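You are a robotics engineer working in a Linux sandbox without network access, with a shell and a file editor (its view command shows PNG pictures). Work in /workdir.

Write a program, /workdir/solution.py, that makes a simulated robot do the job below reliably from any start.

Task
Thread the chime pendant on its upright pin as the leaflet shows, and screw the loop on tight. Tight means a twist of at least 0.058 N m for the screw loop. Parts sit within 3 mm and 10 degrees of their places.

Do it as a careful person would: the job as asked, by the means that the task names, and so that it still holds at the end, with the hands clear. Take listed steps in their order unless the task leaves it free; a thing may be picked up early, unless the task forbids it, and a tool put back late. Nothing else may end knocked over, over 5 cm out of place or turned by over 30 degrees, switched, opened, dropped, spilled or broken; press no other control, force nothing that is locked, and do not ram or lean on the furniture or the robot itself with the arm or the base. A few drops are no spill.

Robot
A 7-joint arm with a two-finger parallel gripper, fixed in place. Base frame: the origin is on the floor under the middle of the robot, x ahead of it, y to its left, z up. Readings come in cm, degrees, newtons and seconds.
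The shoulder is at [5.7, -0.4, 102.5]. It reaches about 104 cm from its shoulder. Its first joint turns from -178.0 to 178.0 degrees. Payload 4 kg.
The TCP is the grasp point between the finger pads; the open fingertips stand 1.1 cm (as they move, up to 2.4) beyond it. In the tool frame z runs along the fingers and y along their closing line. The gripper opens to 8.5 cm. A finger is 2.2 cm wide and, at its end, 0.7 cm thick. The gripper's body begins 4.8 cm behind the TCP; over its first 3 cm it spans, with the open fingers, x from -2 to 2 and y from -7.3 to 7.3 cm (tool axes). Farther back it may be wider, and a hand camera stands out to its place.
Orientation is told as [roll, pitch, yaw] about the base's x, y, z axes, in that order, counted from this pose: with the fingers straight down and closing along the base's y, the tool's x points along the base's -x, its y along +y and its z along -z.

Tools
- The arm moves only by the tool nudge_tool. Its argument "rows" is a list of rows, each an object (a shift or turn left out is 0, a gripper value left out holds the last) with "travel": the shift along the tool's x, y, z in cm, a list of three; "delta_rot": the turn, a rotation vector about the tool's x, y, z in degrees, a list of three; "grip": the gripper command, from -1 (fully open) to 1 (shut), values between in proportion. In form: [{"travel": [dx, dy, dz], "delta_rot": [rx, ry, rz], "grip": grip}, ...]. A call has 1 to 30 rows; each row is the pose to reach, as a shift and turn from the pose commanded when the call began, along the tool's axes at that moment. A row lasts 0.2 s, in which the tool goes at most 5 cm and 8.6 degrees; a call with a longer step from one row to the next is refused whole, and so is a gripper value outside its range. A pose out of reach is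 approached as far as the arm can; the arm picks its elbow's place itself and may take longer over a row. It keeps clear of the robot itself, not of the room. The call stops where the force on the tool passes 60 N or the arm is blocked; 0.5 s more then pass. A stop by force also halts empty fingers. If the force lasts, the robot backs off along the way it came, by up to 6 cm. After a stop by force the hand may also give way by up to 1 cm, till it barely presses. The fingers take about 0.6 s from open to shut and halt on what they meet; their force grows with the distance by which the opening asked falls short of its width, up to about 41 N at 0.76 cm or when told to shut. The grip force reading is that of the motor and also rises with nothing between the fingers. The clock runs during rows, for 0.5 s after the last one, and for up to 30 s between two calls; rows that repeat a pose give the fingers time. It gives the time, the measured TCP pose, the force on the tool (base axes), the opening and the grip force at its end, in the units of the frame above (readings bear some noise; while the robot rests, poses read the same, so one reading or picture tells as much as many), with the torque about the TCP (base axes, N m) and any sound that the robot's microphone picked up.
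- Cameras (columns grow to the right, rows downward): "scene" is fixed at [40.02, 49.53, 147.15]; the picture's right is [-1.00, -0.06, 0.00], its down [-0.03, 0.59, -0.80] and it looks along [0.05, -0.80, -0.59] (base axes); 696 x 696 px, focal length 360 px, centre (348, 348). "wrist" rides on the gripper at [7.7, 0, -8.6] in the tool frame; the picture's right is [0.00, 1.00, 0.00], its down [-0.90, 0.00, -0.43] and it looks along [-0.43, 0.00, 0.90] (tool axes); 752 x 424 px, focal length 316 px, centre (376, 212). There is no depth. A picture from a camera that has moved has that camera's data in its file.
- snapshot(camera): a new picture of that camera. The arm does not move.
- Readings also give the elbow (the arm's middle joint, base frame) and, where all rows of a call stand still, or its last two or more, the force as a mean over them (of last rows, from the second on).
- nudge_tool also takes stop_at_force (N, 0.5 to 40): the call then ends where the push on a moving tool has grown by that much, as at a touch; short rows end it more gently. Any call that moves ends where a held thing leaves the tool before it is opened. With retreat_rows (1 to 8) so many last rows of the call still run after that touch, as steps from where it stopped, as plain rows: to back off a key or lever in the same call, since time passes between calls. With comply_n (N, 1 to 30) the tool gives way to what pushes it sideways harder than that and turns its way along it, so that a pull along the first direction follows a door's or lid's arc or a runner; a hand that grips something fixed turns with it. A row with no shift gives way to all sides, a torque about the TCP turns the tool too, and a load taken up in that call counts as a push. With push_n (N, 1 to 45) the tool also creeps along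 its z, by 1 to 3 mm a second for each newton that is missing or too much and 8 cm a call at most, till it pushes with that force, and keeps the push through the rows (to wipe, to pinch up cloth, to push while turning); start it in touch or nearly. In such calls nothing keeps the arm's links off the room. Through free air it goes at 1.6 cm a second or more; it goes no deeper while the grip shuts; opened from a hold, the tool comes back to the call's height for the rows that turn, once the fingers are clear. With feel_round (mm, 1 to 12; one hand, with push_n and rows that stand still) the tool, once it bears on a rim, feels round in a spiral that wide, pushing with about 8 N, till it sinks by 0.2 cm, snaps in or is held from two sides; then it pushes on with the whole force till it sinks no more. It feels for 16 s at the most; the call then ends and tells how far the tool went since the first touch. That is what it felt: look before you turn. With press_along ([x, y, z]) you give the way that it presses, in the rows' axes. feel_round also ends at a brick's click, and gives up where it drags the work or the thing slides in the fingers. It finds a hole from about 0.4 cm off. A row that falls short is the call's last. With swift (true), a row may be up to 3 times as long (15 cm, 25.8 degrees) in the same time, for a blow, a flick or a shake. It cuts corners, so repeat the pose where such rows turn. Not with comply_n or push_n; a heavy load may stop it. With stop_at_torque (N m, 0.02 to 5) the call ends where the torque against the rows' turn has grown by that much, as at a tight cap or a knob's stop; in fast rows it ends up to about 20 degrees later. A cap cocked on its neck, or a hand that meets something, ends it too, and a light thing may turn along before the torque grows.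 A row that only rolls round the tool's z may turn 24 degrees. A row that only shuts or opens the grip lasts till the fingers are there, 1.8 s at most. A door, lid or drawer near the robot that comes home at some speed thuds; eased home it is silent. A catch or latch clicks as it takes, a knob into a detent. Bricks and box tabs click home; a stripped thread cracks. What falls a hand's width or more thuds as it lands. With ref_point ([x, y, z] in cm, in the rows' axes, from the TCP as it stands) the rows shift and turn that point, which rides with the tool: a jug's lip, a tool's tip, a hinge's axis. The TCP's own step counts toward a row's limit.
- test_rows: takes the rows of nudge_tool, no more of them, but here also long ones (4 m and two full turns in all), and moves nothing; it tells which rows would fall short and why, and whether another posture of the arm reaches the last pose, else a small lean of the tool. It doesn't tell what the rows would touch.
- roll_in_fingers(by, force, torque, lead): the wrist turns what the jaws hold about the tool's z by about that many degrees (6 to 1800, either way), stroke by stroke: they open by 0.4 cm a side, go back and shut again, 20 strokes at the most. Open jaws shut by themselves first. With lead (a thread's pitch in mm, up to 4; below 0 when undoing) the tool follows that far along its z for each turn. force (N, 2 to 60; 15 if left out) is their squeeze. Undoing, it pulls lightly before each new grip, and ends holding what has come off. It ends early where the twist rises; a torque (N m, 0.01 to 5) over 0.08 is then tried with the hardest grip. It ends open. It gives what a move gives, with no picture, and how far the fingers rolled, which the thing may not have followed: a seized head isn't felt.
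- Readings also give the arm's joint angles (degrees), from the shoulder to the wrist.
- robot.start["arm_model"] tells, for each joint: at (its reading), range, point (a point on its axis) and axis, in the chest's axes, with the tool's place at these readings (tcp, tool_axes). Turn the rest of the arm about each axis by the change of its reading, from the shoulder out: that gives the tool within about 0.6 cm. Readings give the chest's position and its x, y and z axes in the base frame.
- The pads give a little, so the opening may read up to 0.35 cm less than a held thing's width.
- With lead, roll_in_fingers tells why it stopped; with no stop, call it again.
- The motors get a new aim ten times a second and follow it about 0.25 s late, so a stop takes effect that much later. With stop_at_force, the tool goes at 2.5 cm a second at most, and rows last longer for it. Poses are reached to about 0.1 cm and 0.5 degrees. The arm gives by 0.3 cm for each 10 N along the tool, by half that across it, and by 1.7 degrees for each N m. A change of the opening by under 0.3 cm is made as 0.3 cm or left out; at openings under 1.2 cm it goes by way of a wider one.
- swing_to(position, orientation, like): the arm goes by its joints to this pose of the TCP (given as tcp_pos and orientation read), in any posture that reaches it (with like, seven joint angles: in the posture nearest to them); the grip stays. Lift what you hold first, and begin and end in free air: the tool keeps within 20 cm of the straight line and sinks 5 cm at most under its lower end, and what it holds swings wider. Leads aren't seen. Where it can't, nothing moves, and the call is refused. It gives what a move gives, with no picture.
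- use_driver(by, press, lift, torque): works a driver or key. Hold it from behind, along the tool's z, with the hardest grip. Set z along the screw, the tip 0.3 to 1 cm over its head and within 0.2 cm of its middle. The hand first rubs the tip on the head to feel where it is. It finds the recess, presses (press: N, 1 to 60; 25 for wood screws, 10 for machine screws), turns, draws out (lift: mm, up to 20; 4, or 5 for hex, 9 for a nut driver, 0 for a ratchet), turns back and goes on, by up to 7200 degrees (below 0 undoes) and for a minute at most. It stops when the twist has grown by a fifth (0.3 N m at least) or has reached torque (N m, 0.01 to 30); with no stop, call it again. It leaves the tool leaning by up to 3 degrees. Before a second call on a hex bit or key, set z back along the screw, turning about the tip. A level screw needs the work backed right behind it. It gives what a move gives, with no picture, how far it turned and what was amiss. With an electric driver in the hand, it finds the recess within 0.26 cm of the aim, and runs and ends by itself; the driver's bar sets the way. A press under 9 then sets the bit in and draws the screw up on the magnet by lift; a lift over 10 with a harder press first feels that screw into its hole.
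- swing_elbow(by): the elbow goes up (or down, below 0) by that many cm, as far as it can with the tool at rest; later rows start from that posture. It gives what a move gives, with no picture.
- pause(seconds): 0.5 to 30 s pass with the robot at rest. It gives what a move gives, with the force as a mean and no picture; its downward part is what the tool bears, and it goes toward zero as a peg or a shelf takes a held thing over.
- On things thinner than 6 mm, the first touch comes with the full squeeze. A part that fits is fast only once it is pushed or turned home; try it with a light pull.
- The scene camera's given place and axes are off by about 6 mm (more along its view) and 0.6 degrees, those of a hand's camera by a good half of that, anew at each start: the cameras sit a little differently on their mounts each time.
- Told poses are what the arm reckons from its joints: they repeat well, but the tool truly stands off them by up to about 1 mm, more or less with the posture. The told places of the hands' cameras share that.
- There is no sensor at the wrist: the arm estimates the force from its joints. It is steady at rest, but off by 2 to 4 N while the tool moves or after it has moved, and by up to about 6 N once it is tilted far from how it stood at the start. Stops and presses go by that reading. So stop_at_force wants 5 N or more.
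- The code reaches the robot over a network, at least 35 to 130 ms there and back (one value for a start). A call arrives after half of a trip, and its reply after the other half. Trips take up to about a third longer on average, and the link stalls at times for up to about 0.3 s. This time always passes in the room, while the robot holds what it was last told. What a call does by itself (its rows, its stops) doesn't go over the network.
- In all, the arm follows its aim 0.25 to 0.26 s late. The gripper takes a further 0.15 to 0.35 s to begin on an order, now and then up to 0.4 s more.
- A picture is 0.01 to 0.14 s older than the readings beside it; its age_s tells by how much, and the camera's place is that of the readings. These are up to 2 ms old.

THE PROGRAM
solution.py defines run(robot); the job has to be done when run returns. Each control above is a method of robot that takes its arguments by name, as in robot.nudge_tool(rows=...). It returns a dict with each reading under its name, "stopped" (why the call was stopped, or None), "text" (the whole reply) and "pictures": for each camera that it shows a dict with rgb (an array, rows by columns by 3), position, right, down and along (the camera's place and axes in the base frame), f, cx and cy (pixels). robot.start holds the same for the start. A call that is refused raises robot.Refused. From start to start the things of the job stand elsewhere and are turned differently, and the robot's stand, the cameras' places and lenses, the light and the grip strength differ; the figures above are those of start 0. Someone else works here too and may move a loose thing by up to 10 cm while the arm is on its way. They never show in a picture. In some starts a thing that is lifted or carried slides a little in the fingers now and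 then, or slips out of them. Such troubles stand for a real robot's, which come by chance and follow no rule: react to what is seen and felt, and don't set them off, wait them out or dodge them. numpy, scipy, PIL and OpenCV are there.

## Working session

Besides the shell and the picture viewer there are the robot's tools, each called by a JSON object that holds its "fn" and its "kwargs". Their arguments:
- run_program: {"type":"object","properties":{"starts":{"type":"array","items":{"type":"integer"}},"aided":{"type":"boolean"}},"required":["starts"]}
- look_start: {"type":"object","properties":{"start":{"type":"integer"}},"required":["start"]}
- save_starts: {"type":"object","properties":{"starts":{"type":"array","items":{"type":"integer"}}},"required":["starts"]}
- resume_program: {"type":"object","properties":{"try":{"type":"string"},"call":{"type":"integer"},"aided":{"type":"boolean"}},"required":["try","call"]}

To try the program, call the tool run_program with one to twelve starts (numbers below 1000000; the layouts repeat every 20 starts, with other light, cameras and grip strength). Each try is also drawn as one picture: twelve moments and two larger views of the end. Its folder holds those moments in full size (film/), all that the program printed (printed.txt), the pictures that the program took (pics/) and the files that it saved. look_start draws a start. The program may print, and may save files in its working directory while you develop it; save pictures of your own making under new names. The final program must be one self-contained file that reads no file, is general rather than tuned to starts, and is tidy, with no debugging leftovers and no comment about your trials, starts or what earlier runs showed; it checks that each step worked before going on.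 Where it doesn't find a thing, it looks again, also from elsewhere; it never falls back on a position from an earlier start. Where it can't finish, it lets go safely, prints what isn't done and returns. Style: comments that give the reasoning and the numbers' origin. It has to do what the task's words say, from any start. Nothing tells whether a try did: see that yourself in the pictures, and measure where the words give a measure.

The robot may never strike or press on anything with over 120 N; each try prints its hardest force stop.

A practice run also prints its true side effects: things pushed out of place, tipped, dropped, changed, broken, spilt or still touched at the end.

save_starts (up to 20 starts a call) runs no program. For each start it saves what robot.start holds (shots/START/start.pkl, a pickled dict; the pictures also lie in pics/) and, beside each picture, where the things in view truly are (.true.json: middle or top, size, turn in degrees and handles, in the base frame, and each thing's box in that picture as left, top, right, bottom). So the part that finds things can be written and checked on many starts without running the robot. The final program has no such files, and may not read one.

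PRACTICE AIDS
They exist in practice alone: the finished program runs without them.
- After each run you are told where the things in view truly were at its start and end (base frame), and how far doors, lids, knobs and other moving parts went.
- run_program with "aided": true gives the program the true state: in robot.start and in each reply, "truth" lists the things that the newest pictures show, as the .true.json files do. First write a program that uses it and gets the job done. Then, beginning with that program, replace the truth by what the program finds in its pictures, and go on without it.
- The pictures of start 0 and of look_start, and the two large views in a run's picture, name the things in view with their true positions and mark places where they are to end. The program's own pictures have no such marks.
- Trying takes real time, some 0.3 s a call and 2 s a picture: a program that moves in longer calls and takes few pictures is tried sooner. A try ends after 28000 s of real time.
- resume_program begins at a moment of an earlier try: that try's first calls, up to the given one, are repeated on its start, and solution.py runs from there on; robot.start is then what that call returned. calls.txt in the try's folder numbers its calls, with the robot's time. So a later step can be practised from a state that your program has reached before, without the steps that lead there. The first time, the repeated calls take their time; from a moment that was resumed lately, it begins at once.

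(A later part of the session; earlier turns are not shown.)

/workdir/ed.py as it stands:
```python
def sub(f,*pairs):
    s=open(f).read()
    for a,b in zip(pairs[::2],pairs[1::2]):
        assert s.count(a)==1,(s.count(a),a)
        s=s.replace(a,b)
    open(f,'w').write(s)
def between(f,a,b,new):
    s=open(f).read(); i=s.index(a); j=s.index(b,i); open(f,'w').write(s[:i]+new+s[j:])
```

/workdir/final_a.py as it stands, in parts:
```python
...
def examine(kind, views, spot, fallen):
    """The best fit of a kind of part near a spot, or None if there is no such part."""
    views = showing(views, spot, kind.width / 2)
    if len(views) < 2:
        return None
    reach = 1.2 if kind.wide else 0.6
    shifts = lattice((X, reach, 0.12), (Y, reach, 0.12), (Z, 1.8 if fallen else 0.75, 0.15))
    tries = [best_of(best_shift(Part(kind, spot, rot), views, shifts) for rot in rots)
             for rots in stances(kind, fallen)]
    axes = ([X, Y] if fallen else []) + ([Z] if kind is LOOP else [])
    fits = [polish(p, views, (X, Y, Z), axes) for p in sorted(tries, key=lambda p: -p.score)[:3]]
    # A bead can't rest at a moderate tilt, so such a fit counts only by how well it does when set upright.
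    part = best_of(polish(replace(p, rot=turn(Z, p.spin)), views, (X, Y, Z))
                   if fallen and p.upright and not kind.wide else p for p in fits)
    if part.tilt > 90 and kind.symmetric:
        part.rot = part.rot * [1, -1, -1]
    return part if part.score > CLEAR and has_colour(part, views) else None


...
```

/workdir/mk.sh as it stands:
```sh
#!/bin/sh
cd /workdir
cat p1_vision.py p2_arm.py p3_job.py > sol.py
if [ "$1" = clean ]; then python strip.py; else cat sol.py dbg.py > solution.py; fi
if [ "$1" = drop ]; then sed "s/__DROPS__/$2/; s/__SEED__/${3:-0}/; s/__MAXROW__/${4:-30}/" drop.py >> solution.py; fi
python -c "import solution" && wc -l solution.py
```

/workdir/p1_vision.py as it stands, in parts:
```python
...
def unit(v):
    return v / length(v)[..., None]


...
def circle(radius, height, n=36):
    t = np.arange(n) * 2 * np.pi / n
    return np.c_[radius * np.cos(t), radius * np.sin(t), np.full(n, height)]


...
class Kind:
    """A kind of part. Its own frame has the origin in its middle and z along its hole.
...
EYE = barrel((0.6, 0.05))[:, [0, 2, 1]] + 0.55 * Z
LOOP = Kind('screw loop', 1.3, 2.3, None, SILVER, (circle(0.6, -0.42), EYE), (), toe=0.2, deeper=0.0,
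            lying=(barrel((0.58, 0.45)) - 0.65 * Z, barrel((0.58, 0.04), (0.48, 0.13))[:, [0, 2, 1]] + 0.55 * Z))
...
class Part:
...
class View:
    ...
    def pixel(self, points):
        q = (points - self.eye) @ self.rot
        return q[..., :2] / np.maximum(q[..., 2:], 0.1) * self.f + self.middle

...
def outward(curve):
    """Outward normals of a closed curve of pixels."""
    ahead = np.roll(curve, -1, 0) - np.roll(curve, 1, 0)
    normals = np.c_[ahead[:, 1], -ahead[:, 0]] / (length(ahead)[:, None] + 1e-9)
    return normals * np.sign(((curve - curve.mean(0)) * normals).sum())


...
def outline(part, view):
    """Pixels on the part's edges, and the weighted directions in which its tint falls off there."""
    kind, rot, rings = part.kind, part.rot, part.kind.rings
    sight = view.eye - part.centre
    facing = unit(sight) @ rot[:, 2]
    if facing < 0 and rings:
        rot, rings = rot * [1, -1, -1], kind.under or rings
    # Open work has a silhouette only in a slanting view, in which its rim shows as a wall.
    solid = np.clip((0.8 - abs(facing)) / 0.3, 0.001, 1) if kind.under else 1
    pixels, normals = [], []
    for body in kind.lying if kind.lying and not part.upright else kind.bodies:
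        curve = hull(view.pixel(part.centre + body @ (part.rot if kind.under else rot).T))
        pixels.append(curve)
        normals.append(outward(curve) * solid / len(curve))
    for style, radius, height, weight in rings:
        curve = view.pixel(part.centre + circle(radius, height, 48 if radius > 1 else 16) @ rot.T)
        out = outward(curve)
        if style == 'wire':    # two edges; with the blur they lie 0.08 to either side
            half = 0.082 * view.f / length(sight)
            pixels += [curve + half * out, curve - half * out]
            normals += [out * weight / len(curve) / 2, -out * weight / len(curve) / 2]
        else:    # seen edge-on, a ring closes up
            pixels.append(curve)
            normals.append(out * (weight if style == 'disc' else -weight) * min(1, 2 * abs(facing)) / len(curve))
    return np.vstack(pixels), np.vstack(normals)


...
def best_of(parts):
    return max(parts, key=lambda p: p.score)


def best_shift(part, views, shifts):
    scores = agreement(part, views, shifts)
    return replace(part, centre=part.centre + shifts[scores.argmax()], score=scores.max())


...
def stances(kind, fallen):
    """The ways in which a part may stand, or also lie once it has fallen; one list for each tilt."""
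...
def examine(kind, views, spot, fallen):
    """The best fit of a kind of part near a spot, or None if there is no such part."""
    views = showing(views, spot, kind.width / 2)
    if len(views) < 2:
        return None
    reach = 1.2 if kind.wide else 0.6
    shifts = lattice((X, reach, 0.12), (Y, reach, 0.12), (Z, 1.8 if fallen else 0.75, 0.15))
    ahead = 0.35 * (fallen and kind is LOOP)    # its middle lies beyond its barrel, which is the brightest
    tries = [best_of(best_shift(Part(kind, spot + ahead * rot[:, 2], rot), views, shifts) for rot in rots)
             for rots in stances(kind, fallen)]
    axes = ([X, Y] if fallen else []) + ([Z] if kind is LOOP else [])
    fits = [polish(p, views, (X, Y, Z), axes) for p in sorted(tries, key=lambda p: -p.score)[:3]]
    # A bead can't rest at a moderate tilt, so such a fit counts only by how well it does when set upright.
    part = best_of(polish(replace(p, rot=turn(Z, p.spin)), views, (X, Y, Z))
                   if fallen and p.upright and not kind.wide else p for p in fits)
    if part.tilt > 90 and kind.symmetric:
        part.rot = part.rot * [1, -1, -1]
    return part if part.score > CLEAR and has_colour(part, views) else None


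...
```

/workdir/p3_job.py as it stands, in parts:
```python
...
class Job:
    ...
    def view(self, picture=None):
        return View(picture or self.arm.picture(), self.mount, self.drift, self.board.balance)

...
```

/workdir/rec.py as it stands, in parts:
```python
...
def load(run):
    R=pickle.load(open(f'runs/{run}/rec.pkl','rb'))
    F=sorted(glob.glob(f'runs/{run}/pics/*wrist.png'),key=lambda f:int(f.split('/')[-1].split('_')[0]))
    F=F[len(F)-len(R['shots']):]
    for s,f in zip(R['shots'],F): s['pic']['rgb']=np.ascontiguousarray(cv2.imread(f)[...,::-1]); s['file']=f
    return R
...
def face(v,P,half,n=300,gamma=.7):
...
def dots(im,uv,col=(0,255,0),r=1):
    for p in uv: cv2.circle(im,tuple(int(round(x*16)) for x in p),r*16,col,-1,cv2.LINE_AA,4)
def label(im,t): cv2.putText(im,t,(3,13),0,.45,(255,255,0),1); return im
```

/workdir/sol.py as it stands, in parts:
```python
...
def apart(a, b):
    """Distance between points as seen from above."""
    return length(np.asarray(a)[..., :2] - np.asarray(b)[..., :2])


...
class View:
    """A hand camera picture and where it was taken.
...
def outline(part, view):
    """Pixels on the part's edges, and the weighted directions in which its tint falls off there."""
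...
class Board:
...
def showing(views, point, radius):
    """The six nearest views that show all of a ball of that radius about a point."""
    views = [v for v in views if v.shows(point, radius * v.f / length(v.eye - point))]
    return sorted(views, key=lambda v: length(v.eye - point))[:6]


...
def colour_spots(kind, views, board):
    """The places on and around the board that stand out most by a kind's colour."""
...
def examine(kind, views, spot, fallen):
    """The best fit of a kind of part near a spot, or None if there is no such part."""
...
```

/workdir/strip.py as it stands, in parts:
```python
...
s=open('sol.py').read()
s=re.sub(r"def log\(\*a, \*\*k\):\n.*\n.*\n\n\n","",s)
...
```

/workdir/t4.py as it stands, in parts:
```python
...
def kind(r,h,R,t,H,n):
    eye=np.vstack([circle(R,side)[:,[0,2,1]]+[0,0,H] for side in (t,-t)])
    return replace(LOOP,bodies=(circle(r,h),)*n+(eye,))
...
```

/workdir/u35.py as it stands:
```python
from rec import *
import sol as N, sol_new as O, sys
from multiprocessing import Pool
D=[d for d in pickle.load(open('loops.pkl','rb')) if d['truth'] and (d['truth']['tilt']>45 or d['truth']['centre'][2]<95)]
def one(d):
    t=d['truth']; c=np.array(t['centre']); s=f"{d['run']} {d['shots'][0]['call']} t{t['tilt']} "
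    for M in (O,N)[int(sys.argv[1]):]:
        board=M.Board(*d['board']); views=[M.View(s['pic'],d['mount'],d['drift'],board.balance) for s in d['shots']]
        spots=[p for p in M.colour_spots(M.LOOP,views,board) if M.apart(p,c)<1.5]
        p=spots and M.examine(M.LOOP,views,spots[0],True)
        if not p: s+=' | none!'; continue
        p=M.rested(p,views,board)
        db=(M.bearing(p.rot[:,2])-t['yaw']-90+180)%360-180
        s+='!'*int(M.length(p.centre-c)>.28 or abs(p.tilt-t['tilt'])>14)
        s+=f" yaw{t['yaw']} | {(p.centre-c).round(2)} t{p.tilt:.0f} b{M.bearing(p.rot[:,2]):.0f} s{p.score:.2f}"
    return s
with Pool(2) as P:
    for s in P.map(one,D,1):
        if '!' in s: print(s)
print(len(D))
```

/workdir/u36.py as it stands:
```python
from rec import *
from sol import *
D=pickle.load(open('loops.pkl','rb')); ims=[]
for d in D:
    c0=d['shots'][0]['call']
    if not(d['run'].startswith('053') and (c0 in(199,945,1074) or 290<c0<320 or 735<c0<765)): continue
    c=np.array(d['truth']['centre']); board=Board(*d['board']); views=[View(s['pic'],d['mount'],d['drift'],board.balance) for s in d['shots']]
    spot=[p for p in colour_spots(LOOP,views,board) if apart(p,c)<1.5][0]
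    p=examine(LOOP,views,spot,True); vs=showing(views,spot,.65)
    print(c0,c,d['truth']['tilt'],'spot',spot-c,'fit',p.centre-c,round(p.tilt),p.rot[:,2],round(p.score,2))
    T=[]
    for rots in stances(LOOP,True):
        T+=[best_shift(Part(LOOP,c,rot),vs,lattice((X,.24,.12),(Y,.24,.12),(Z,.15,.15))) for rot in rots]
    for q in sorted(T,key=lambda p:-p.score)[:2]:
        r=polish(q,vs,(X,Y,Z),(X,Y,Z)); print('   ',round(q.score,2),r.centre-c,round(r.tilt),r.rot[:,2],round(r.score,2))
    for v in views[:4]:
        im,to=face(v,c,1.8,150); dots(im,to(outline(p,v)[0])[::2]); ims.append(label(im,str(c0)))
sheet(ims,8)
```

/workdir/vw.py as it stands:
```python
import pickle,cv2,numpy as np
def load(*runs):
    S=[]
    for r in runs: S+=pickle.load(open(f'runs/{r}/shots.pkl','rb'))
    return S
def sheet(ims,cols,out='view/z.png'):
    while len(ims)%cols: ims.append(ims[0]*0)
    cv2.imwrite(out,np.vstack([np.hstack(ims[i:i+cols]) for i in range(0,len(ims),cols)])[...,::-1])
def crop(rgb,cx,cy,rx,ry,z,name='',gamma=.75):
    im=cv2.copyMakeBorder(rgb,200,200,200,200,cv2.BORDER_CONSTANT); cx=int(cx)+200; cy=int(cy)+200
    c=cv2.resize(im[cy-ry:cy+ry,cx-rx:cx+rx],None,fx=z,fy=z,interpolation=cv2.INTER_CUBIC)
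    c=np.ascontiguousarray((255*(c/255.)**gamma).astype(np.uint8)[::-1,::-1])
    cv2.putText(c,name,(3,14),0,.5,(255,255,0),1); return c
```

```bash
cd /workdir && sed -n 1,330p p3_job.py
```

```text
# ------------------------------------------------------------------ the job

SIGHT = turn(Y, -12) @ Z    # in the tool frame: the middle of the picture rows above the fingers
CRUISE = 15.2               # TCP height over the felt at which fingers and load clear the pin
LOW = 6.6                   # and at which they clear the loose parts, and the palm the pin
STILL = 0.11                # the error with which a slide in the fingers is measured
TIGHT = 0.058               # N m, as the task asks
# An overturned dome is taken with the hand pitched as far as the camera's height allows, and let go
# at a pitch at which it falls over. Left on edge it rolls onto its back, so the cap has to turn further.
FLIP_FROM, FLIP_TO = -40, {CUP: 58, CAP: 90}
PITCHES = (0, 8, -8, 12, -12, 17, -17, 25, -25, FLIP_FROM)

# Stations of the camera: the place along the board that it looks at, then heading, pitch and roll.
# Turns reveal the camera's sideways error, tilts the one along the tool.
SURVEY = [(-16, 35, 0, 0), (-15, 55, -10, -20), (-10, 30, -20, 0), (0, 25, 0, 0), (6, 25, -20, 0),
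          (16, 25, -12, 18), (17, 25, -5, 0), (15, 70, 0, 0), (0, 90, -10, -15), (-12, 135, 0, 0)]
CLOSE_UP = [(0, 30, 0, 0), (0, 65, -12, -18), (0, 30, -18, 18), (0, 120, 0, -15)]
FAR_SIDE = [(0, 190, 0, 0), (0, 250, 0, 0), (0, 310, -12, 0)]
AROUND_PIN = [(0, 45, 0, 0), (0, 90, 0, 0), (0, 135, 0, 0)]


def levelling_pitch(held):
    """The pitch that stands a part upright, given in the tool frame."""
    return np.degrees(np.arctan2(held.rot[0, 2], -held.rot[2, 2]))


def threadable(held, skew=0.1):
    """Whether the arm can bring a part upright onto the pin, with its axis at most so skew to the jaws."""
    pitch = levelling_pitch(held)
    return abs(held.rot[1, 2]) < skew and (abs(pitch) < 1 if held.kind.wide else -40 < pitch < 110)


class Job:
    def __init__(self, robot):
        self.robot, self.arm = robot, Arm(robot)
        self.board = self.pin = None
        self.mount, self.drift = np.zeros(6), np.zeros(3)
        self.loose = []       # the parts still to be threaded, where they were last seen
        self.posts = []       # points on what the parts stood on at first, in the board's frame
        self.fixed = None     # points on the pin, its block, the parts' posts and the leaflet
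        self.done = 0         # steps of the leaflet that are finished
        self.held = None      # the part in the fingers, in the tool frame
        self.gripped = None   # that part where it was gripped, and the view of it then
        self.set_pitch = 0    # the pitch at which that part is to be put down, should it come to that
        self.tries = 0        # how often the present step has been begun anew
        self.misses = 0       # and how often the fingers have missed its part

    # ---- looking

    def view(self, picture=None):
        return View(picture or self.arm.picture(), self.mount, self.drift, self.board.balance)

    def tour(self, centre, distance, stations):
        """Takes the camera to each station in turn, or as near as the arm gets."""
        arm, board = self.arm, self.board
        arm.rise(board.z + CRUISE)
        for along, *angles in stations:
            target = centre + turn(Z, board.yaw) @ Y * along
            rot = arm.attitude(target, *angles)
            position = target - rot @ (CAMERA + distance * SIGHT)
            position[2] = max(position[2], board.z + CRUISE)
            for position, rot in [*arm.halfway(position, rot), (position, rot)]:
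                arm.move(position, rot=rot, opening=8.5)
            yield arm.picture()

    def overview(self):
        """A picture of the whole board: looks down in front of the robot, then to either side."""
        arm = self.arm
        high = arm.shoulder[2] + 18
        arm.move(at_height(arm.aim, max(arm.aim[2], high)))
        # In this posture the elbow is up, and the last joint is in its middle at a heading of 180.
        arm.note(self.robot.swing_to(position=[42, 0, high], orientation=[0, 0, 25],
                                     like=[0, 10, 0, 80, 0, 90, -155]))
        for azimuth, pitch in ((0, -5), (-20, -15), (0, -25), (15, -8), (35, -15), (-40, -8), (-65, -15), (60, -15)):
            position = at_height(arm.shoulder + turn(Z, azimuth) @ X * 35, high)
            arm.move(position, rot=attitude(azimuth + 18, pitch), opening=0.5)    # open fingers hide more
            picture = arm.picture()
            if self.board_in(picture):
                return picture
        raise Failure('the bead board was not found')

    def board_in(self, picture):
        """The board as a picture shows it; once it is known, it can only have slid on the table."""
        board = find_board(View(picture, self.mount, self.drift))
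        return None if board and self.board and abs(board.z - self.board.z) > 3 else board

    def prepare(self, overview):
        """Calibrates the hand camera, and finds the pin and the parts that are still to be threaded."""
        arm, kinds, pictures, axes, offsets = self.arm, self.wanted(), [], [], []
        self.board = self.board_in(overview)
        for distance in (27, 24, 31):
            for picture in self.tour(self.board.centre, distance, SURVEY):
                pictures.append(picture)
                axes.append(np.c_[arm.rot, X, Y])
                offsets.append(picture['position'] - arm.position)
            # The camera's told place is the TCP, plus a vector in the tool, plus a level drift.
            self.drift[:2] = np.linalg.lstsq(np.vstack(axes), np.hstack(offsets), rcond=None)[0][3:]
            self.mount, features = calibrate(pictures)
            self.board = board = self.board_in(overview) or self.board
            views = [self.view(picture) for picture in pictures]
            self.pin = Part(PIN_TIP, board.centre + PIN_TOP * Z, np.eye(3))
            shaft = [replace(self.pin, centre=board.centre + z * Z) for z in np.arange(BLOCK_TOP, 5, 0.4)]
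            self.loose = find_parts(kinds, views, board, shaft + self.threaded())
            # The parts stand on posts of one height, so together they tell the felt's height best.
            board.centre[2] = np.median([board.z] * 2 + [p.bottom - POST_TOP for p in self.loose])
            self.pin = find_pin(views, board)
            if self.pin and len(self.loose) == len(kinds):
                break
        if not self.pin:
            raise Failure('the pin was not found')
        self.loose = [rested(part, views, board) for part in self.loose]
        foot = at_height(self.pin.centre, board.z)
        block = foot + grid(BLOCK_TOP * Z, BLOCK_SIZE / 2, 0.5).reshape(-1, 3) @ turn(Z, -board.yaw)
        pin = [foot + circle(0.3, z, 4) for z in np.arange(PIN_TOP + 0.3, BLOCK_TOP, -1)]
        if not self.posts:    # band and cap lie on bars as wide as a post and 4.8 long, across the board
            self.posts = [at_height(board.local(p.centre), POST_TOP) + circle(POST.width / 2, 0, 8) + shift
                          for p in self.loose for shift in lattice((X, 2 * (p.kind in (BAND, CAP)), 0.5))]
        posts = [board.centre + post @ turn(Z, -board.yaw) for post in self.posts]
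        self.fixed = np.vstack([block, *pin, *posts, find_leaflet(features, board)])
        log('board', self.board, 'pin', self.pin.centre, round(self.pin.score, 2), 'mount', self.mount, self.drift, len(pictures), len(self.loose))

    def check_board(self):
        """If the board has been pushed, everything on it has to be found anew."""
        overview = self.overview()
        board = self.board_in(overview)
        if apart(board.centre, self.board.centre) > 0.6 or abs(board.yaw - self.board.yaw) > 1.5:
            self.prepare(overview)

    def search(self, kind, near):
        """Finds a missing part: close to where it was, else anywhere on and around the board."""
        def look(centre, distance, stations, count):
            views = [self.view(p) for p in self.tour(at_height(centre, self.board.z), distance, stations)]
            parts = find_parts([kind] * count, views, self.board, self.loose + self.threaded(), fallen=True)
            return [rested(part, views, self.board) for part in parts]

        def close_up(place):    # what is threaded hides things next to it, so there the camera goes all round
            return look(place, 24, CLOSE_UP + FAR_SIDE * bool(apart(place, self.pin.centre) < 7), 1)

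        def on_post(part):    # where a poor fit is that of the wood itself
            return any(apart(post, self.board.local(part.centre)).min() < 0.45 for post in self.posts)

        def places():
            if near is not None:
                yield near
            for distance in (27, 38, 31):
                yield from (p.centre for p in look(self.board.centre, distance, SURVEY, 3))

        doubtful = []
        for place in places():
            found = close_up(place)
            if found and apart(found[0].centre, place) > 5:    # the fit is best in the pictures' middle
                found = close_up(found[0].centre)
            for p in found: log('found', kind.name, p.centre, round(p.tilt), p.rot[:, 2], round(p.score, 2))
            if found and found[0].score > SURE:
                return found[0]
            doubtful += [p for p in found if kind.wide or not on_post(p)]
        if not doubtful:
            raise Failure(f'a {kind.name} was not found')
        return best_of(doubtful)

    def seek_hole(self, ball):
        """Looks at a fallen ball from all round, as far as there is room, till its hole shows well."""
        arm, position, best = self.arm, at_height(ball.centre, self.board.z + LOW), replace(ball, score=0)
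        for heading in range(20, 341, 64):
            rot = arm.attitude(position, heading)
            if best.score < 0.35 and hand_gap(self.obstacles(), position, rot, BALL.width) > 0.5 \
                    and arm.reaches(position, rot):
                self.approach(position, rot, BALL.width + PLAY)
                view = self.view()
                best = best_of([best, by_hole(fit(ball, [view], (X, Y), 0.3), view)])
                log('hole', heading, round(best.score, 2), round(best.tilt), best.rot[:, 2], end='; ')
        return replace(ball, rot=np.eye(3) if best.upright else best.rot)

    def wanted(self):
        return [kind for kind, _ in LEAFLET[self.done:]]

    def on_pin(self, kind, foot):
        return Part(kind, at_height(self.pin.centre, self.board.z + foot + kind.height / 2), np.eye(3))

    def threaded(self):
        return [self.on_pin(*step) for step in LEAFLET[:self.done]]

    def seen_at(self, place):
        """A part as it is seen at its place on the pin, or None. A wide one may hang askew there."""
        kind, views = place.kind, []
        for picture in itertools.chain([None], self.tour(place.centre, 20, AROUND_PIN)):
            view = self.view(picture)
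            views.append(view)
            seen = fit(place, [view], (X, Y), 0.2, (X, Y)) if kind.wide else fit(place, [view], (Z,), 1.0)
            log('seat', seen.centre - place.centre, round(seen.tilt), round(seen.score, 2), has_colour(seen, [view]))
            if (seen.score > (SURE if kind.wide else CLEAR) and length(seen.centre - place.centre) < 0.45
                    and has_colour(seen, [view])):
                return seen
        seen = examine(kind, views, place.centre, True) if kind.wide else None
        if seen: log('askew?', seen.centre - place.centre, round(seen.tilt), round(seen.score, 2))
        if seen and not seen.overturned and length(seen.centre - place.centre) < (2 if kind is BAND else 0.45):
            return seen
        return None

    # ---- picking up and putting down

    def obstacles(self):
        return np.vstack([self.fixed, *[p.rims()[::2] for p in self.loose + self.threaded()]])

    def plan_grip(self, part):
        """A pose in which the hand takes the part and touches nothing else, and its pitch; or None.

        Best is straight down, with the jaws square to the part's axis: so it can be threaded as it is.
        Next to the pin or the block, the hand may have to lean or use the edge of its pads.
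        """
        arm, board, kind, axis = self.arm, self.board, part.kind, part.rot[:, 2]
        # Where the pads take it, how deep that lies in them, and how much of the depth they can do without.
        contact, depth, spare = part.point(kind.toe + 0.3), 0.3, min(0.4 * kind.height, 0.4)
        if not part.upright and not kind.wide:
            contact, depth, spare = part.centre, 0.55, 0.5
        tip, jaw = fingertip(kind.width), kind.width / 2 + 0.3
        ends = lattice((X, 1.1, 0.275), (Y, jaw, jaw)) + tip * Z
        felt = grid(at_height(contact, board.z - 0.3), 4, 0.4)
        points = np.vstack([self.obstacles(), felt[board.margin(felt) > -0.2]])
        away = apart(points, part.centre)
        points = points[(away < 15) & ((away > kind.width / 2) | (points[:, 2] > part.centre[2] + 1))]
        square = (bearing(axis) - arm.azimuth(contact) + np.array([0, 180])) % 360
        headings = [h for h in (*np.arange(20, 341, 10), *square) if 12 < h < 348]
        favoured, plans = 20 + 60 * (self.tries % 3), []    # a try may have failed at an obstacle that isn't known
        for heading, pitch, offset in itertools.product(headings, PITCHES, (0, 0.4, -0.4, 0.75, -0.75)):
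            rot = arm.attitude(contact, heading, pitch)
            position = contact - rot @ [offset, 0, tip - depth]
            tips = position + ends @ rot.T
            ground = board.ground(tips)    # what stands higher than the part's own footing is an obstacle
            raised = np.max((ground + 0.08 - tips[:, 2])[ground < part.bottom + 0.8],
                            initial=-kind.deeper * (part.upright and pitch == 0))
            if raised > spare:
                continue
            position += raised * rot[:, 2] / rot[2, 2]
            if part.overturned:
                fitting = pitch == FLIP_FROM
            else:
                fitting = pitch == offset == 0 and threadable(part.relative(position, rot))
            gap = min(hand_gap(points, position, rot, kind.width), 0.3)
            askew = abs(axis @ rot[:, 1]) * (2 if kind is LOOP else kind.wide)    # a bead may be taken any way round
            cost = (300 * (not fitting) - 1000 * gap + 200 * (raised + askew)
                    + abs(pitch) + 20 * abs(offset) + abs(heading - favoured) / 20)
            plans.append((cost, gap, position, rot, pitch))
        for _, gap, position, rot, pitch in sorted(plans, key=lambda plan: plan[0])[:60]:
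            if gap > -0.15 and arm.reaches(position, rot):
                log('plan', round(gap, 2), round(arm.heading(position, rot)), pitch, ((contact - position) @ rot)[0].round(2), (((contact - position) @ rot)[2] - tip + depth).round(2), end=' ')
                return position, rot, pitch
        return None

    def approach(self, position, rot, opening=None):
        """Over the pin's height to a pose."""
        arm, cruise = self.arm, self.board.z + CRUISE
        if leaning(rot) or leaning(arm.rot):    # the wrist may hang lower than the fingers
            cruise += 4
        elif self.held:    # and so may a part that is held aslant
            cruise = max(cruise, self.pin.centre[2] + 1 - self.held.moved(0 * Z, arm.rot).bottom)
        arm.rise(cruise)
        above, low = at_height(position, max(position[2], cruise)), position[2] < cruise
        arm.travel(above, arm.eased(above, rot) if low else rot, opening, step=2 if self.held else 3.5)
        if low:
            arm.travel(position, rot)

    def cornered(self, part):
        """Whether a small part can't be gripped since it lies close beside the block, or on it under the cup."""
        along, out = np.sort(np.abs(self.board.local(part.centre)[:2])) - BLOCK_SIZE / 2
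        return (along < 1 and out < part.kind.width / 2 + 0.6 + self.misses % 2
                and (out > 0.3 or CUP not in self.wanted()))

    def sweep(self, part):
        """Pushes a part along the block's side into the open, with the shut fingers; False if there is no room."""
        arm, board, points, plans = self.arm, self.board, self.obstacles(), []
        points = points[apart(points, part.centre) < 22]
        side = board.yaw + 90 * round(bearing(board.local(part.centre)) / 90)
        out, along, _ = turn(Z, side).T
        ends = lattice((X, 1.2, 0.2), (Y, 0.4, 0.4)) + fingertip(0) * Z
        track = part.centre + lattice((along, 1.2, 0.3))
        # The wrist passes the pin's tip with a pitch of 14 or a roll of 33; a spin turns the camera out of the way.
        for pitch, roll, spin, shift, way in itertools.product(
                (0, 7, 14, 17, 21, 30, 35, 40), (0, 33, -33), (0, 180, 12, -12, 35, -35),
                np.arange(-0.3, 1.4, 0.1), (1, -1)):
            rot = attitude(side, pitch, roll) @ turn(Z, spin)
            position = part.centre + shift * out - fingertip(0) * rot[:, 2]
            stroke = max(5.5 - way * along @ (part.centre - board.centre), 2)
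            path = position + np.outer(np.linspace(-part.kind.width / 2 - 1.5, stroke, 8), way * along)
            tips = path[:, None] + ends @ rot.T
            raised = (board.ground(tips) + 0.03 - tips[..., 2]).max() * Z
            miss = hand_gap(track, position + raised, rot, 0)    # how far they pass from its middle
            if miss < 0.4 and 10 < arm.heading(position, rot) < 350:
                # Rolled fingers reach lower but may ride over a flat part, so the two ways take turns.
                cost = (100 * max(miss, -0.1) + 60 * (bool(roll) == self.tries % 2) + pitch / 2
                        + min(abs(spin), 180 - spin) / 8 + stroke)
                plans.append((cost, path + raised, rot))
        for _, path, rot in sorted(plans, key=lambda plan: plan[0]):
            if all(hand_gap(points, p, rot, 0) > -0.1 for p in path) and all(arm.reaches(p, rot) for p in path[::7]):
                log('sweep', part.centre - board.centre, path[0] - board.centre, rot[:, 2], round(arm.heading(path[0], rot)), end=' ')
                self.approach(path[0] - 2.5 * rot[:, 2], rot, 0.3)
                if arm.feel(path[0]):
                    arm.feel(path[-1])
                return True
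        return False

    def pick(self, part):
        """Grips a part, after a last look at it from just above."""
        arm, kind = self.arm, part.kind
        plan = self.plan_grip(part)
        if not kind.wide and (not plan or self.cornered(part)) and self.sweep(part):
            raise Mishap('it had to be pushed into the open')
        if not plan:
            raise Failure(f'the {kind.name} lies where the fingers can not take it')
        position, rot, pitch = plan
        flipping = part.overturned and pitch == FLIP_FROM    # the camera then sees it edge-on, and too poorly
        self.approach(position - (5 if pitch else 3.5) * rot[:, 2], rot, kind.width + PLAY)
        view = self.view()
        axes = (X, Y) if not part.upright and kind is not BALL else (Z,) if kind is LOOP else ()
        reach = 0.2 if kind is LOOP else 0.5    # a faint outline strays more easily
        seen = part if flipping else fit(part, [view], (X, Y), reach, axes)
        log('hover', kind.name[-12:], (seen.centre - part.centre)[:2], round(seen.score, 2), end=' ')
        if seen.score < (SURE if kind.wide and pitch == 0 else CLEAR) or apart(seen.centre, part.centre) > 0.3:
            raise Mishap('it is not where it was')
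        lower = min(0.1 * self.misses, 0.2)    # in case the fingers were too high
        position = position + seen.centre - part.centre - lower * Z
        fitting = pitch == 0 and threadable(part.relative(position, rot))
        if kind is BALL:
            hole = by_hole(seen, view)
            log('hole', round(hole.score, 2), round(hole.tilt), hole.rot[:, 2], end=' ')
            seen = replace(seen, rot=np.eye(3) if hole.upright else hole.rot)
            fitting = pitch == 0 and hole.score > 0.2 and threadable(seen.relative(position, rot), 0.25)
        arm.travel(position - (kind.height + kind.deeper + 0.3) * rot[:, 2])
```

```bash
cd /workdir && sed -n 330,641p p3_job.py
```

```text
        arm.travel(position - (kind.height + kind.deeper + 0.3) * rot[:, 2])
        if not arm.feel(position):
            raise Mishap('something is in the way of the fingers')
        self.held = seen.relative(arm.position, rot)
        self.held.centre[1] = 0    # the jaws push it to their middle
        self.set_pitch = FLIP_TO[kind] if flipping else pitch
        arm.grip(kind.width - 0.3)
        if arm.reply['grip_force'] < 12:    # N; usually that gives about 18
            arm.grip(0)
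        # The pads give by 0.05. A small part that lies may be taken by its ends, but never the pin instead of it.
        slack = 0.11 if fitting else 0.3 if kind.wide else 0.75 * kind.width
        if not self.holding() or abs(arm.opening - kind.width) > slack:
            self.misses += 1
            self.release()
            raise Mishap('the fingers did not close on its width')
        view, seen = self.view(), self.held.moved(arm.position, rot)
        if not flipping and kind is not LOOP:    # which mirrors the fingers and so loses its outline
            seen = fit(seen, [view], (X, Y), 0.3)
        self.held, self.gripped = seen.relative(arm.position, rot), (seen, view)
        log('grip', self.held.centre, round(self.held.score, 2), arm.opening, round(arm.reply['grip_force']), end=' ')
        if abs(self.held.centre[0]) > 0.4 or not fitting:
            raise Mishap('it has to be set down for a better grip')

    def holding(self):
        """Empty fingers either reach the opening asked and go slack, or shut altogether."""
        return self.held is not None and self.arm.reply['grip_force'] > 5 and self.arm.opening > 0.2

    def lift(self):
        """Eases the held part off whatever it is on, and raises it over the loose parts."""
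        self.arm.travel(self.arm.aim + 1.2 * Z, step=0.5)
        self.withdraw(LOW)

    def withdraw(self, height=CRUISE):
        """Up to a height over the felt; a leaning hand first backs out along its fingers."""
        arm = self.arm
        if leaning(arm.rot) and arm.position[2] < self.board.z + height:
            arm.travel(arm.aim - 4 * arm.aim_rot[:, 2])
        arm.rise(self.board.z + height)

    def carry(self, position, rot):
        self.approach(position, rot)
        if not self.holding():
            raise Mishap('it slipped out of the fingers')

    def release(self):
        if self.held:
            self.arm.grip(max(self.arm.opening, self.held.kind.width) + 0.6)
        self.held = None
        self.withdraw()

    def working(self, point, pitch):
        """The hand's attitude for threading and putting down: the camera looks along the board.

        The more the fingers are raised, the more they point outward, to keep the wrist within its range.
        """
        return self.arm.attitude(point, 90 + pitch / 4.5, pitch)

    def put_down(self):
        """Sets the held part on the felt where it has the most room; returns where."""
        arm, board, points, plans = self.arm, self.board, self.obstacles(), []
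        width = self.held.kind.width
        spots = grid(board.centre, 24, 1.0).reshape(-1, 3)
        for spot in spots[(board.margin(spots) > 2) & (apart(spots, arm.shoulder) < 63)]:
            rot = self.working(spot, self.set_pitch)
            part = self.held.moved(0 * Z, rot)
            # The lowest of the part, the pads' corners, and the wrist's and the camera's with 1 cm to spare.
            corners = [(1.1, 0, fingertip(width)), (-1.1, 0, fingertip(width)), (-7.5, 0, -7.3), (11.7, 0, -7.3)]
            position = at_height(spot - part.centre, board.z - min(part.bottom - 0.05, (corners @ rot[2]).min() - 0.12))
            room = min(apart(points, spot).min(), board.margin(spot), apart(spot, self.pin.centre) - 6,
                       hand_gap(points, position, rot, width) + 3)
            plans.append((room, spot, position, rot))
        _, spot, position, rot = max(plans, key=lambda plan: plan[0])
        self.lift()
        self.carry(position + 1.5 * Z, rot)
        arm.feel(position, step=0.2)
        self.release()
        return spot

    def recover(self):
        """Empties the hand; returns where the part is likely to be."""
        if self.holding():
            with contextlib.suppress(Mishap):
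                return self.put_down()
        near = self.arm.position
        self.release()
        return near

    # ---- threading

    def check_grip(self, view, limit=STILL):
        log(f'slide {slide(*self.gripped, view):.2f}', end=' ')
        if abs(slide(*self.gripped, view)) > limit:
            raise Mishap('it moved in the fingers')

    def follow_slide(self, view):
        """Whether a bead has slid along upright fingers and is still held well; if so, its new place is noted."""
        held, (part, before) = self.held, self.gripped
        moved = slide(part, before, view)
        sunk = -moved / length(np.cross(Z, unit(held.centre - CAMERA)))    # the camera sees that way aslant
        if (abs(moved) <= STILL or held.kind.wide or held.kind is LOOP or leaning(self.arm.rot)
                or not 1 < held.centre[2] + sunk < fingertip(held.kind.width) + 0.05):
            return False
        log(f'SUNK {sunk:.2f}', end=' ')
        part = part.relative(before.eye, before.rot).moved(view.eye, view.rot)
        self.gripped = replace(part, centre=part.centre - sunk * Z), view
        self.held = replace(held, centre=held.centre + sunk * Z)
        return True

    def thread(self, depth):
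        """Brings the held part's hole over the pin's tip and sinks it so far onto it.

        Returns the TCP at which the foot is level with the tip, and right above its place.
        """
        arm, held, kind = self.arm, self.held, self.held.kind
        part, view = self.gripped
        in_camera = part.relative(view.eye, view.rot)
        axis = held.rot[:, 2]
        pitch = min(levelling_pitch(held), 95)    # more brings the wrist too low
        rot = self.working(self.pin.centre, pitch) @ turn(np.cross(axis, unit(axis * [1, 0, 1])), np.degrees(1))
        if leaning(rot):    # the arm's reckoning differs in this posture, so two views take the tip's height anew
            stations = [self.pin.centre - rot @ (3, side, 5) for side in (-2.5, 2.5)]
        else:    # right above the pin, just so high that the camera sees the tip past the part's near edge
            hang, share = held.point(0)[2], kind.width / 2 / CAMERA[0]
            stations = [self.pin.centre + Z * (hang + (share * (hang - CAMERA[2]) + 0.4) / (1 - share))]
        self.lift()
        along = self.board.local(arm.position)[1] - self.board.local(self.pin.centre)[1]
        if abs(along) > 6:    # stay low as long as can be, so that a fall would be short and end on bare felt
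            beside = self.pin.centre + turn(Z, self.board.yaw) @ Y * np.sign(along) * 7
            arm.travel(at_height(beside, arm.aim[2]), step=2)
        self.carry(stations[0], rot)
        views = [self.view()]
        for station in stations[1:]:
            arm.travel(station)
            views.append(self.view())
        if self.follow_slide(views[-1]):    # the pin is a safer place for it now than the way back to the felt
            return self.thread(depth)
        self.check_grip(views[-1])
        tip = fit(self.pin, views, (X, Y, Z)[:len(views) + 1], 0.3)
        log('pitch', round(pitch), 'tip', (tip.centre - self.pin.centre), round(tip.score, 2), end=' ')
        target = (tip if tip.score > CLEAR else self.pin).centre
        level = arm.position + target - in_camera.moved(views[-1].eye, views[-1].rot).point(kind.mouth)
        if leaning(rot):
            arm.rise(level[2] + 1.5)
            arm.travel(level + 1.5 * Z)
        arm.settle(level + 0.3 * Z)
        went_on = arm.feel(at_height(arm.aim, level[2] - depth), step=0.15)
        if kind is LOOP:    # the thread takes it at once, so lifting it for a new try would bring the pin along
            return level
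        if not went_on:
            raise Mishap('it met the tip of the pin')
        self.check_grip(self.view())
        if kind in (BAND, CAP):    # these have to meet the rim below, which has play, on a pin that may lean
            below = fit([p for p in self.threaded() if p.kind.wide][-1], views, (X, Y, Z), 0.3)
            log('below', below.centre - target, round(below.score, 2), end=' ')
            level = level + at_height(below.centre - target, 0) * (below.score > SURE)
        return level + kind.mouth * Z

    def slide_down(self, level, foot):
        """Takes the part down the pin till it is just short of home, or as far as the hand can follow."""
        arm, width, z = self.arm, self.held.kind.width, level[2] - PIN_TOP + foot + 0.15
        if leaning(arm.rot):    # the pads' edges stand out below the part, and the wrist hangs low
            z = max(z + abs(arm.aim_rot[2, 0]), level[2] - 2.5)
        else:    # the palm stays above the pin, and the fingertips above the parts that they can't pass
            tops = [p.point(p.kind.height)[2] for p in self.threaded() if p.kind.width > width - 0.3]
            z = max(z, self.pin.centre[2] - PALM + 0.3, *[top + 0.08 + fingertip(width) for top in tops])
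        goal = at_height(level, min(z, arm.aim[2]))
        if not arm.feel(goal, step=0.5):    # if it binds lower down, it slides on by itself when let go
            if arm.position[2] > max(z, level[2] - 1) + 0.2:
                raise Mishap('it does not slide down the pin')
        elif self.held.kind.wide:
            arm.settle(goal)
        self.check_grip(self.view(), 2 * STILL)    # one that has missed the pin is turned well aside by it
        self.release()

    def nudge(self, dome, place, push):
        """Pushes the high side of a dome off the rim that it has caught on, by shutting the jaws along its lean."""
        arm, kind, way = self.arm, dome.kind, unit(at_height(dome.rot[:, 2], 0))
        # The fingertips stay above that rim.
        position = at_height(dome.centre + push * way, place.point(kind.toe + 0.35)[2] + fingertip(kind.width))
        heading = 30 + (bearing(way) - arm.azimuth(position) + 60) % 180
        self.approach(position + 2 * Z, arm.attitude(position, heading), kind.width + PLAY)
        if arm.feel(position):
            arm.grip(kind.width + 0.05)
            arm.grip(kind.width + PLAY)
        self.withdraw()

    def seated(self, kind, foot):
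        """Whether a part is in its place. A band that isn't counts as loose again, to be lifted off."""
        place = self.on_pin(kind, foot)
        for push in np.linspace(0.13, 0.33, 10):    # the rim below has play and may go along at first
            seen = self.seen_at(place)
            if not seen or seen.tilt < 4:    # caught on a rim, it leans by 6 degrees or more; the fit errs by 2
                return bool(seen)
            if kind is BAND:
                self.loose.append(seen)
                return False
            self.nudge(seen, place, push)
        raise Failure(f'the {kind.name} stays askew on the pin')

    def loop_on_pin(self, foot):
        """The loop as it is seen on the pin's end, or None."""
        place = self.on_pin(LOOP, foot).centre
        loop = examine(LOOP, [self.view(p) for p in self.tour(place, 17, AROUND_PIN)], place, False)
        log('\neye', loop and (loop.centre - place, round(loop.spin), round(loop.score, 2)))
        return loop if loop and apart(loop.centre, place) < 0.3 else None

    def screw(self, level, foot):
        """Runs the loop down its thread by its barrel, which slips in the fingers once it is snug."""
        arm = self.arm
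        if leaning(arm.rot) or not self.held:    # it stays on the tip by itself while the hand comes round
            self.release()
            level = self.pin.centre + (LOOP.toe + fingertip(LOOP.width)) * Z
            self.approach(level + 2 * Z, self.working(level, 0), LOOP.width + PLAY)
            arm.settle(level - 0.3 * Z)
            arm.grip(LOOP.width - 0.3)
            if arm.opening < LOOP.width - 0.15:
                raise Mishap('it fell off the tip of the pin')
        home = level[2] - PIN_TOP + foot
        for _ in range(6):    # it takes about six turns of 0.7 mm
            arm.note(self.robot.roll_in_fingers(by=720, force=15, torque=0.07, lead=0.7))
            snug = 'rose' in arm.reply['text']
            log('\nroll', arm.position - at_height(level, home), arm.reply['orientation'], snug, arm.reply['t'], end=' ')
            arm.travel(at_height(level, max(arm.position[2], home)), self.working(level, 0), LOOP.width + 1)
            if snug:
                break
        self.release()
        return level

    def tighten(self, level, foot):
        """Turns the loop by its flat eye, as with a spanner, till the twist is measured to be enough."""
        arm, place, loop = self.arm, self.pin.centre, self.loop_on_pin(foot)
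        spin = loop.spin if loop else 0    # failing that, the jaws line the eye up as they shut
        position = at_height(level, self.board.z + foot + 1.1 + fingertip(0.3))    # the barrel ends at 0.8
        heading, twists = 120 + (spin - arm.azimuth(place) - 120) % 180, []
        self.approach(position + 2 * Z, arm.attitude(place, heading), LOOP.width + 1)
        arm.settle(position)
        for _ in range(14):
            if heading < 35:
                heading += 180
                arm.travel(position, arm.attitude(place, heading))
            arm.grip(0)
            shut = arm.opening
            if shut < 0.15:
                raise Mishap('the fingers closed on nothing')
            heading -= 15    # adds about 0.02 N m
            arm.move(position, rot=arm.attitude(place, heading))
            # The torque reading has an offset, so what counts is how it drops when the fingers let go.
            twist, pried = arm.twist(), arm.opening > shut + 0.2
            arm.grip(LOOP.width + 1)
            twists.append(twist - arm.twist())
            log(f'twist {twists[-1]:.3f} {shut} {pried:d}', end='; ')
            # One reading may be off by 0.1, so three count, and only after a quarter turn. An eye 1.2 wide
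            # that pries apart jaws of 15 N or more bears over 0.1 N m, and would follow them no further.
            if pried or len(twists) >= 6 and np.median(twists[-3:]) > 1.6 * TIGHT:
                self.withdraw()
                return
        raise Failure('the loop did not come tight')

    def next_part(self, kind, near):
        """Takes a part of this kind off the list, unless one is missing: that is looked for first."""
        if sum(p.kind is kind for p in self.loose) < self.wanted().count(kind):
            self.check_board()
        same = [p for p in self.loose if p.kind is kind]
        if len(same) < self.wanted().count(kind):
            part = self.search(kind, near)
            return self.seek_hole(part) if kind is BALL else part
        self.loose.remove(same[0])
        return same[0]

    def add(self, kind, foot):
        """One step of the leaflet, begun anew after any mishap."""
        near, self.misses = None, 0
        for self.tries in range(16):
            try:
                level = None
                if not (kind is LOOP and self.tries and self.loop_on_pin(foot)):    # from a try that was broken off
                    self.pick(self.next_part(kind, near))
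                    level = self.thread(0.3 if kind is LOOP else 0.5)
                if kind is LOOP:
                    self.tighten(self.screw(level, foot), foot)
                    return
                self.slide_down(level, foot)
                near = self.pin.centre
            except Mishap as mishap:
                print(f'Step {self.done + 1}, {kind.name}: {mishap}.')
                log(f'\nMISHAP {len(self.robot.calls)} {mishap}')
                near = self.recover()
            if apart(near, self.pin.centre) < 4 and kind is not LOOP and self.seated(kind, foot):
                return
        raise Failure(f'the {kind.name} could not be brought to its place')


def log(*a, **k):
    with open('log.txt', 'a') as f:
        print(*a, **k, file=f)


def run(robot):
    job = Job(robot)
    try:
        job.prepare(job.overview())
        for step in LEAFLET:
            job.add(*step)
            job.done += 1
        print('The pendant is threaded and its loop is tight.')
    except (Failure, Mishap, robot.Refused) as failure:
        print(f'Stopped: {failure}. Not done:', ', '.join(kind.name for kind in job.wanted()))
        with contextlib.suppress(Failure, Mishap, robot.Refused):
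            if job.pin:
                job.recover()
            else:    # the hand is empty
                job.arm.rise(job.arm.position[2] + 10)
```

```bash
cd /workdir && cp p1_vision.py p1_before_eye.py && python - <<'E'
from ed import *
sub('p1_vision.py',
"""    for style, radius, height, weight in rings:
        curve = view.pixel(part.centre + circle(radius""",
"""    if kind is LOOP and not part.upright:    # the felt shows through its eye, which tells that end from the barrel
        curve = view.pixel(part.centre + EYELET @ rot.T)
        pixels.append(curve)
        normals.append(-outward(curve) * EW * abs(unit(sight) @ rot[:, 1]) / len(curve))
    for style, radius, height, weight in rings:
        curve = view.pixel(part.centre + circle(radius""",
"LOOP = Kind('screw loop'",
"import os; EW=float(os.environ.get('EW',0.7))\nEYELET = circle(float(os.environ.get('ER',0.3)), 0, 16)[:, [0, 2, 1]] + 0.55 * Z\nLOOP = Kind('screw loop'")
E
./mk.sh; python u36.py
```

```text
1491 solution.py
199 [62.5 -7.4 91.7] 108 spot [-0.85  0.19  0.95] fit [-1.1   0.45 -0.11] 73 [ 0.85 -0.44  0.29] 1.01
    1.08 [-0.11  0.12  0.24] 110 [-0.93  0.15 -0.34] 1.51
    1.08 [-0.12  0.12  0.28] 111 [-0.92  0.14 -0.36] 1.5
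309 [60.3  4.2 91.8] 90 spot [-0.25  0.19  0.85] fit [-0.1   0.04  0.26] 103 [ 0.13 -0.97 -0.22] 2.02
    1.71 [-0.07  0.05  0.13] 94 [ 0.1  -0.99 -0.06] 2.02
    1.65 [-0.08  0.06  0.12] 94 [ 0.1  -0.99 -0.07] 2.02
741 [61.  -1.3 91.8] 90 spot [-0.35 -0.51  0.85] fit [-0.04  0.03  0.14] 87 [0.47 0.88 0.06] 1.31
    1.21 [-0.04  0.03  0.14] 86 [0.46 0.88 0.06] 1.31
    0.99 [-0.04  0.03  0.14] 86 [0.46 0.88 0.07] 1.31
945 [ 58.1 -17.8  91.8] 90 spot [-0.05  0.39  0.85] fit [-0.04  0.09  0.04] 94 [-0.3  -0.95 -0.07] 2.3
    1.5 [-0.04  0.08  0.05] 93 [-0.31 -0.95 -0.05] 2.29
    1.34 [-0.06  0.09  0.1 ] 98 [-0.27 -0.95 -0.14] 2.28
1074 [ 57.1 -19.6  91.8] 90 spot [-0.05  0.39  0.85] fit [-0.1   0.11  0.12] 95 [-0.33 -0.94 -0.09] 2.27
    1.7 [-0.1   0.11  0.11] 95 [-0.34 -0.94 -0.08] 2.27
    1.62 [-0.1   0.11  0.12] 96 [-0.34 -0.94 -0.1 ] 2.27
```

View /workdir/view/z.png

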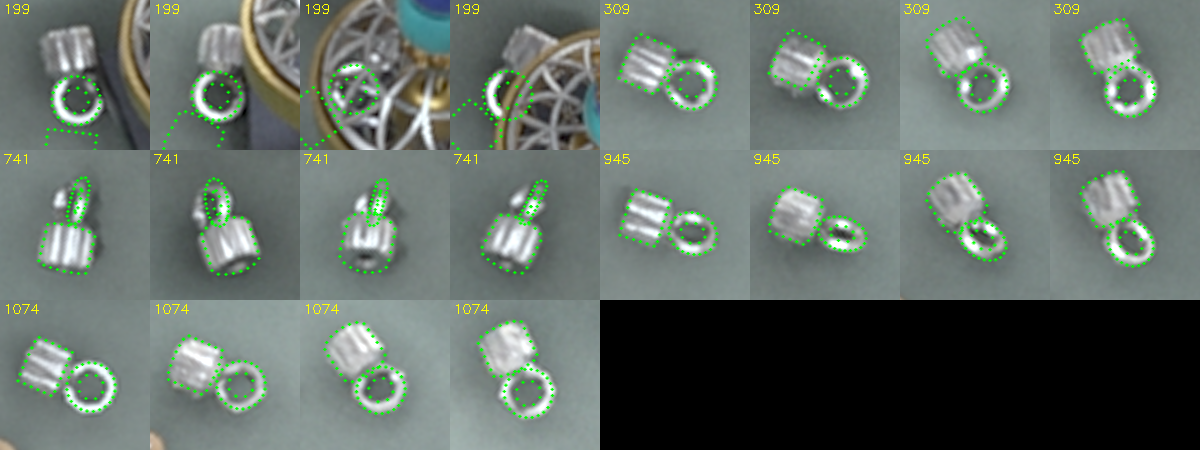

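```bash
cd /workdir && python - <<'E'
from ed import *
sub('p1_vision.py',
"""    reach = 1.2 if kind.wide else 0.6
""","""    reach = 1.2 if kind.wide else 0.96 if fallen and kind is LOOP else 0.6    # either end may be the brightest spot
""",
"""    ahead = 0.35 * (fallen and kind is LOOP)    # its middle lies beyond its barrel, which is the brightest
    tries = [best_of(best_shift(Part(kind, spot + ahead * rot[:, 2], rot), views, shifts) for rot in rots)
             for rots in stances(kind, fallen)]
""","""    tries = [best_of(best_shift(Part(kind, spot, rot), views, shifts) for rot in rots)
             for rots in stances(kind, fallen)]
""")
E
./mk.sh; time ER=0.34 python u36.py; time ER=0.34 python u35.py 1
```

```text
1490 solution.py
199 [62.5 -7.4 91.7] 108 spot [-0.85  0.19  0.95] fit [-0.16  0.11  0.44] 111 [-0.91  0.17 -0.37] 1.53
    1.14 [-0.11  0.11  0.24] 111 [-0.92  0.13 -0.36] 1.57
    1.12 [-0.12  0.1   0.28] 111 [-0.92  0.13 -0.36] 1.57
309 [60.3  4.2 91.8] 90 spot [-0.25  0.19  0.85] fit [-0.08  0.06  0.21] 101 [ 0.13 -0.97 -0.2 ] 2.18
    1.82 [-0.07  0.07  0.13] 95 [ 0.11 -0.99 -0.09] 2.17
    1.81 [-0.07  0.06  0.14] 96 [ 0.11 -0.99 -0.1 ] 2.17
741 [61.  -1.3 91.8] 90 spot [-0.35 -0.51  0.85] fit [-0.04  0.03  0.14] 87 [0.47 0.88 0.05] 1.3
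    1.2 [-0.04  0.03  0.14] 86 [0.46 0.89 0.06] 1.3
    0.98 [-0.05  0.03  0.16] 87 [0.47 0.88 0.05] 1.3
945 [ 58.1 -17.8  91.8] 90 spot [-0.05  0.39  0.85] fit [-0.02  0.09 -0.  ] 93 [-0.3  -0.95 -0.06] 2.3
    1.51 [-0.03  0.09  0.04] 94 [-0.3  -0.95 -0.07] 2.31
    1.39 [-0.03  0.09  0.03] 94 [-0.29 -0.95 -0.07] 2.31
1074 [ 57.1 -19.6  91.8] 90 spot [-0.05  0.39  0.85] fit [-0.1   0.11  0.13] 95 [-0.34 -0.94 -0.09] 2.49
    1.92 [-0.11  0.12  0.16] 101 [-0.31 -0.93 -0.18] 2.5
    1.8 [-0.1   0.12  0.11] 95 [-0.34 -0.94 -0.09] 2.5
033_start51 825 t0  | none!
051_start138 124 t89 ! yaw-105.0 | [-0.14 -0.22  0.58] t78 b-26 s1.14
59
real	1m11.509s
user	1m17.642s
sys	0m1.717s

real	7m20.015s
user	14m17.176s
sys	0m5.727s
```

```bash
cd /workdir && python - <<'E'
from ed import *
sub('p1_vision.py',
"import os; EW=float(os.environ.get('EW',0.7))\nEYELET = circle(float(os.environ.get('ER',0.3)), 0, 16)","EYELET = circle(0.34, 0, 16)",
"* EW *","* 0.7 *")
E
./mk.sh; cat > u37.py <<'E'
from rec import *
from sol import *
D=pickle.load(open('loops.pkl','rb')); ims=[]
for d in D:
    c0=d['shots'][0]['call']
    if (d['run'][:3],c0) not in (('033',825),('051',124)): continue
    c=np.array(d['truth']['centre']); board=Board(*d['board']); views=[View(s['pic'],d['mount'],d['drift'],board.balance) for s in d['shots']]
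    spots=[p for p in colour_spots(LOOP,views,board) if apart(p,c)<1.5]
    print(d['run'],c0,len(views),c,d['truth']['tilt'],spots)
    p=spots and examine(LOOP,views,spots[0],True)
    for v in showing(views,c,.5)[:4]:
        im,to=face(v,c,2.2,150)
        if p: dots(im,to(outline(p,v)[0])[::2])
        ims.append(label(im,str(c0)))
sheet(ims,8)
E
python u37.py
```

```text
1489 solution.py
033_start51 825 4 [49.3  5.  93. ] 0 [array([49.04,  4.9 , 92.74])]
051_start138 124 4 [59.8  4.5 91.9] 89 [array([59.06,  4.37, 92.63])]
```

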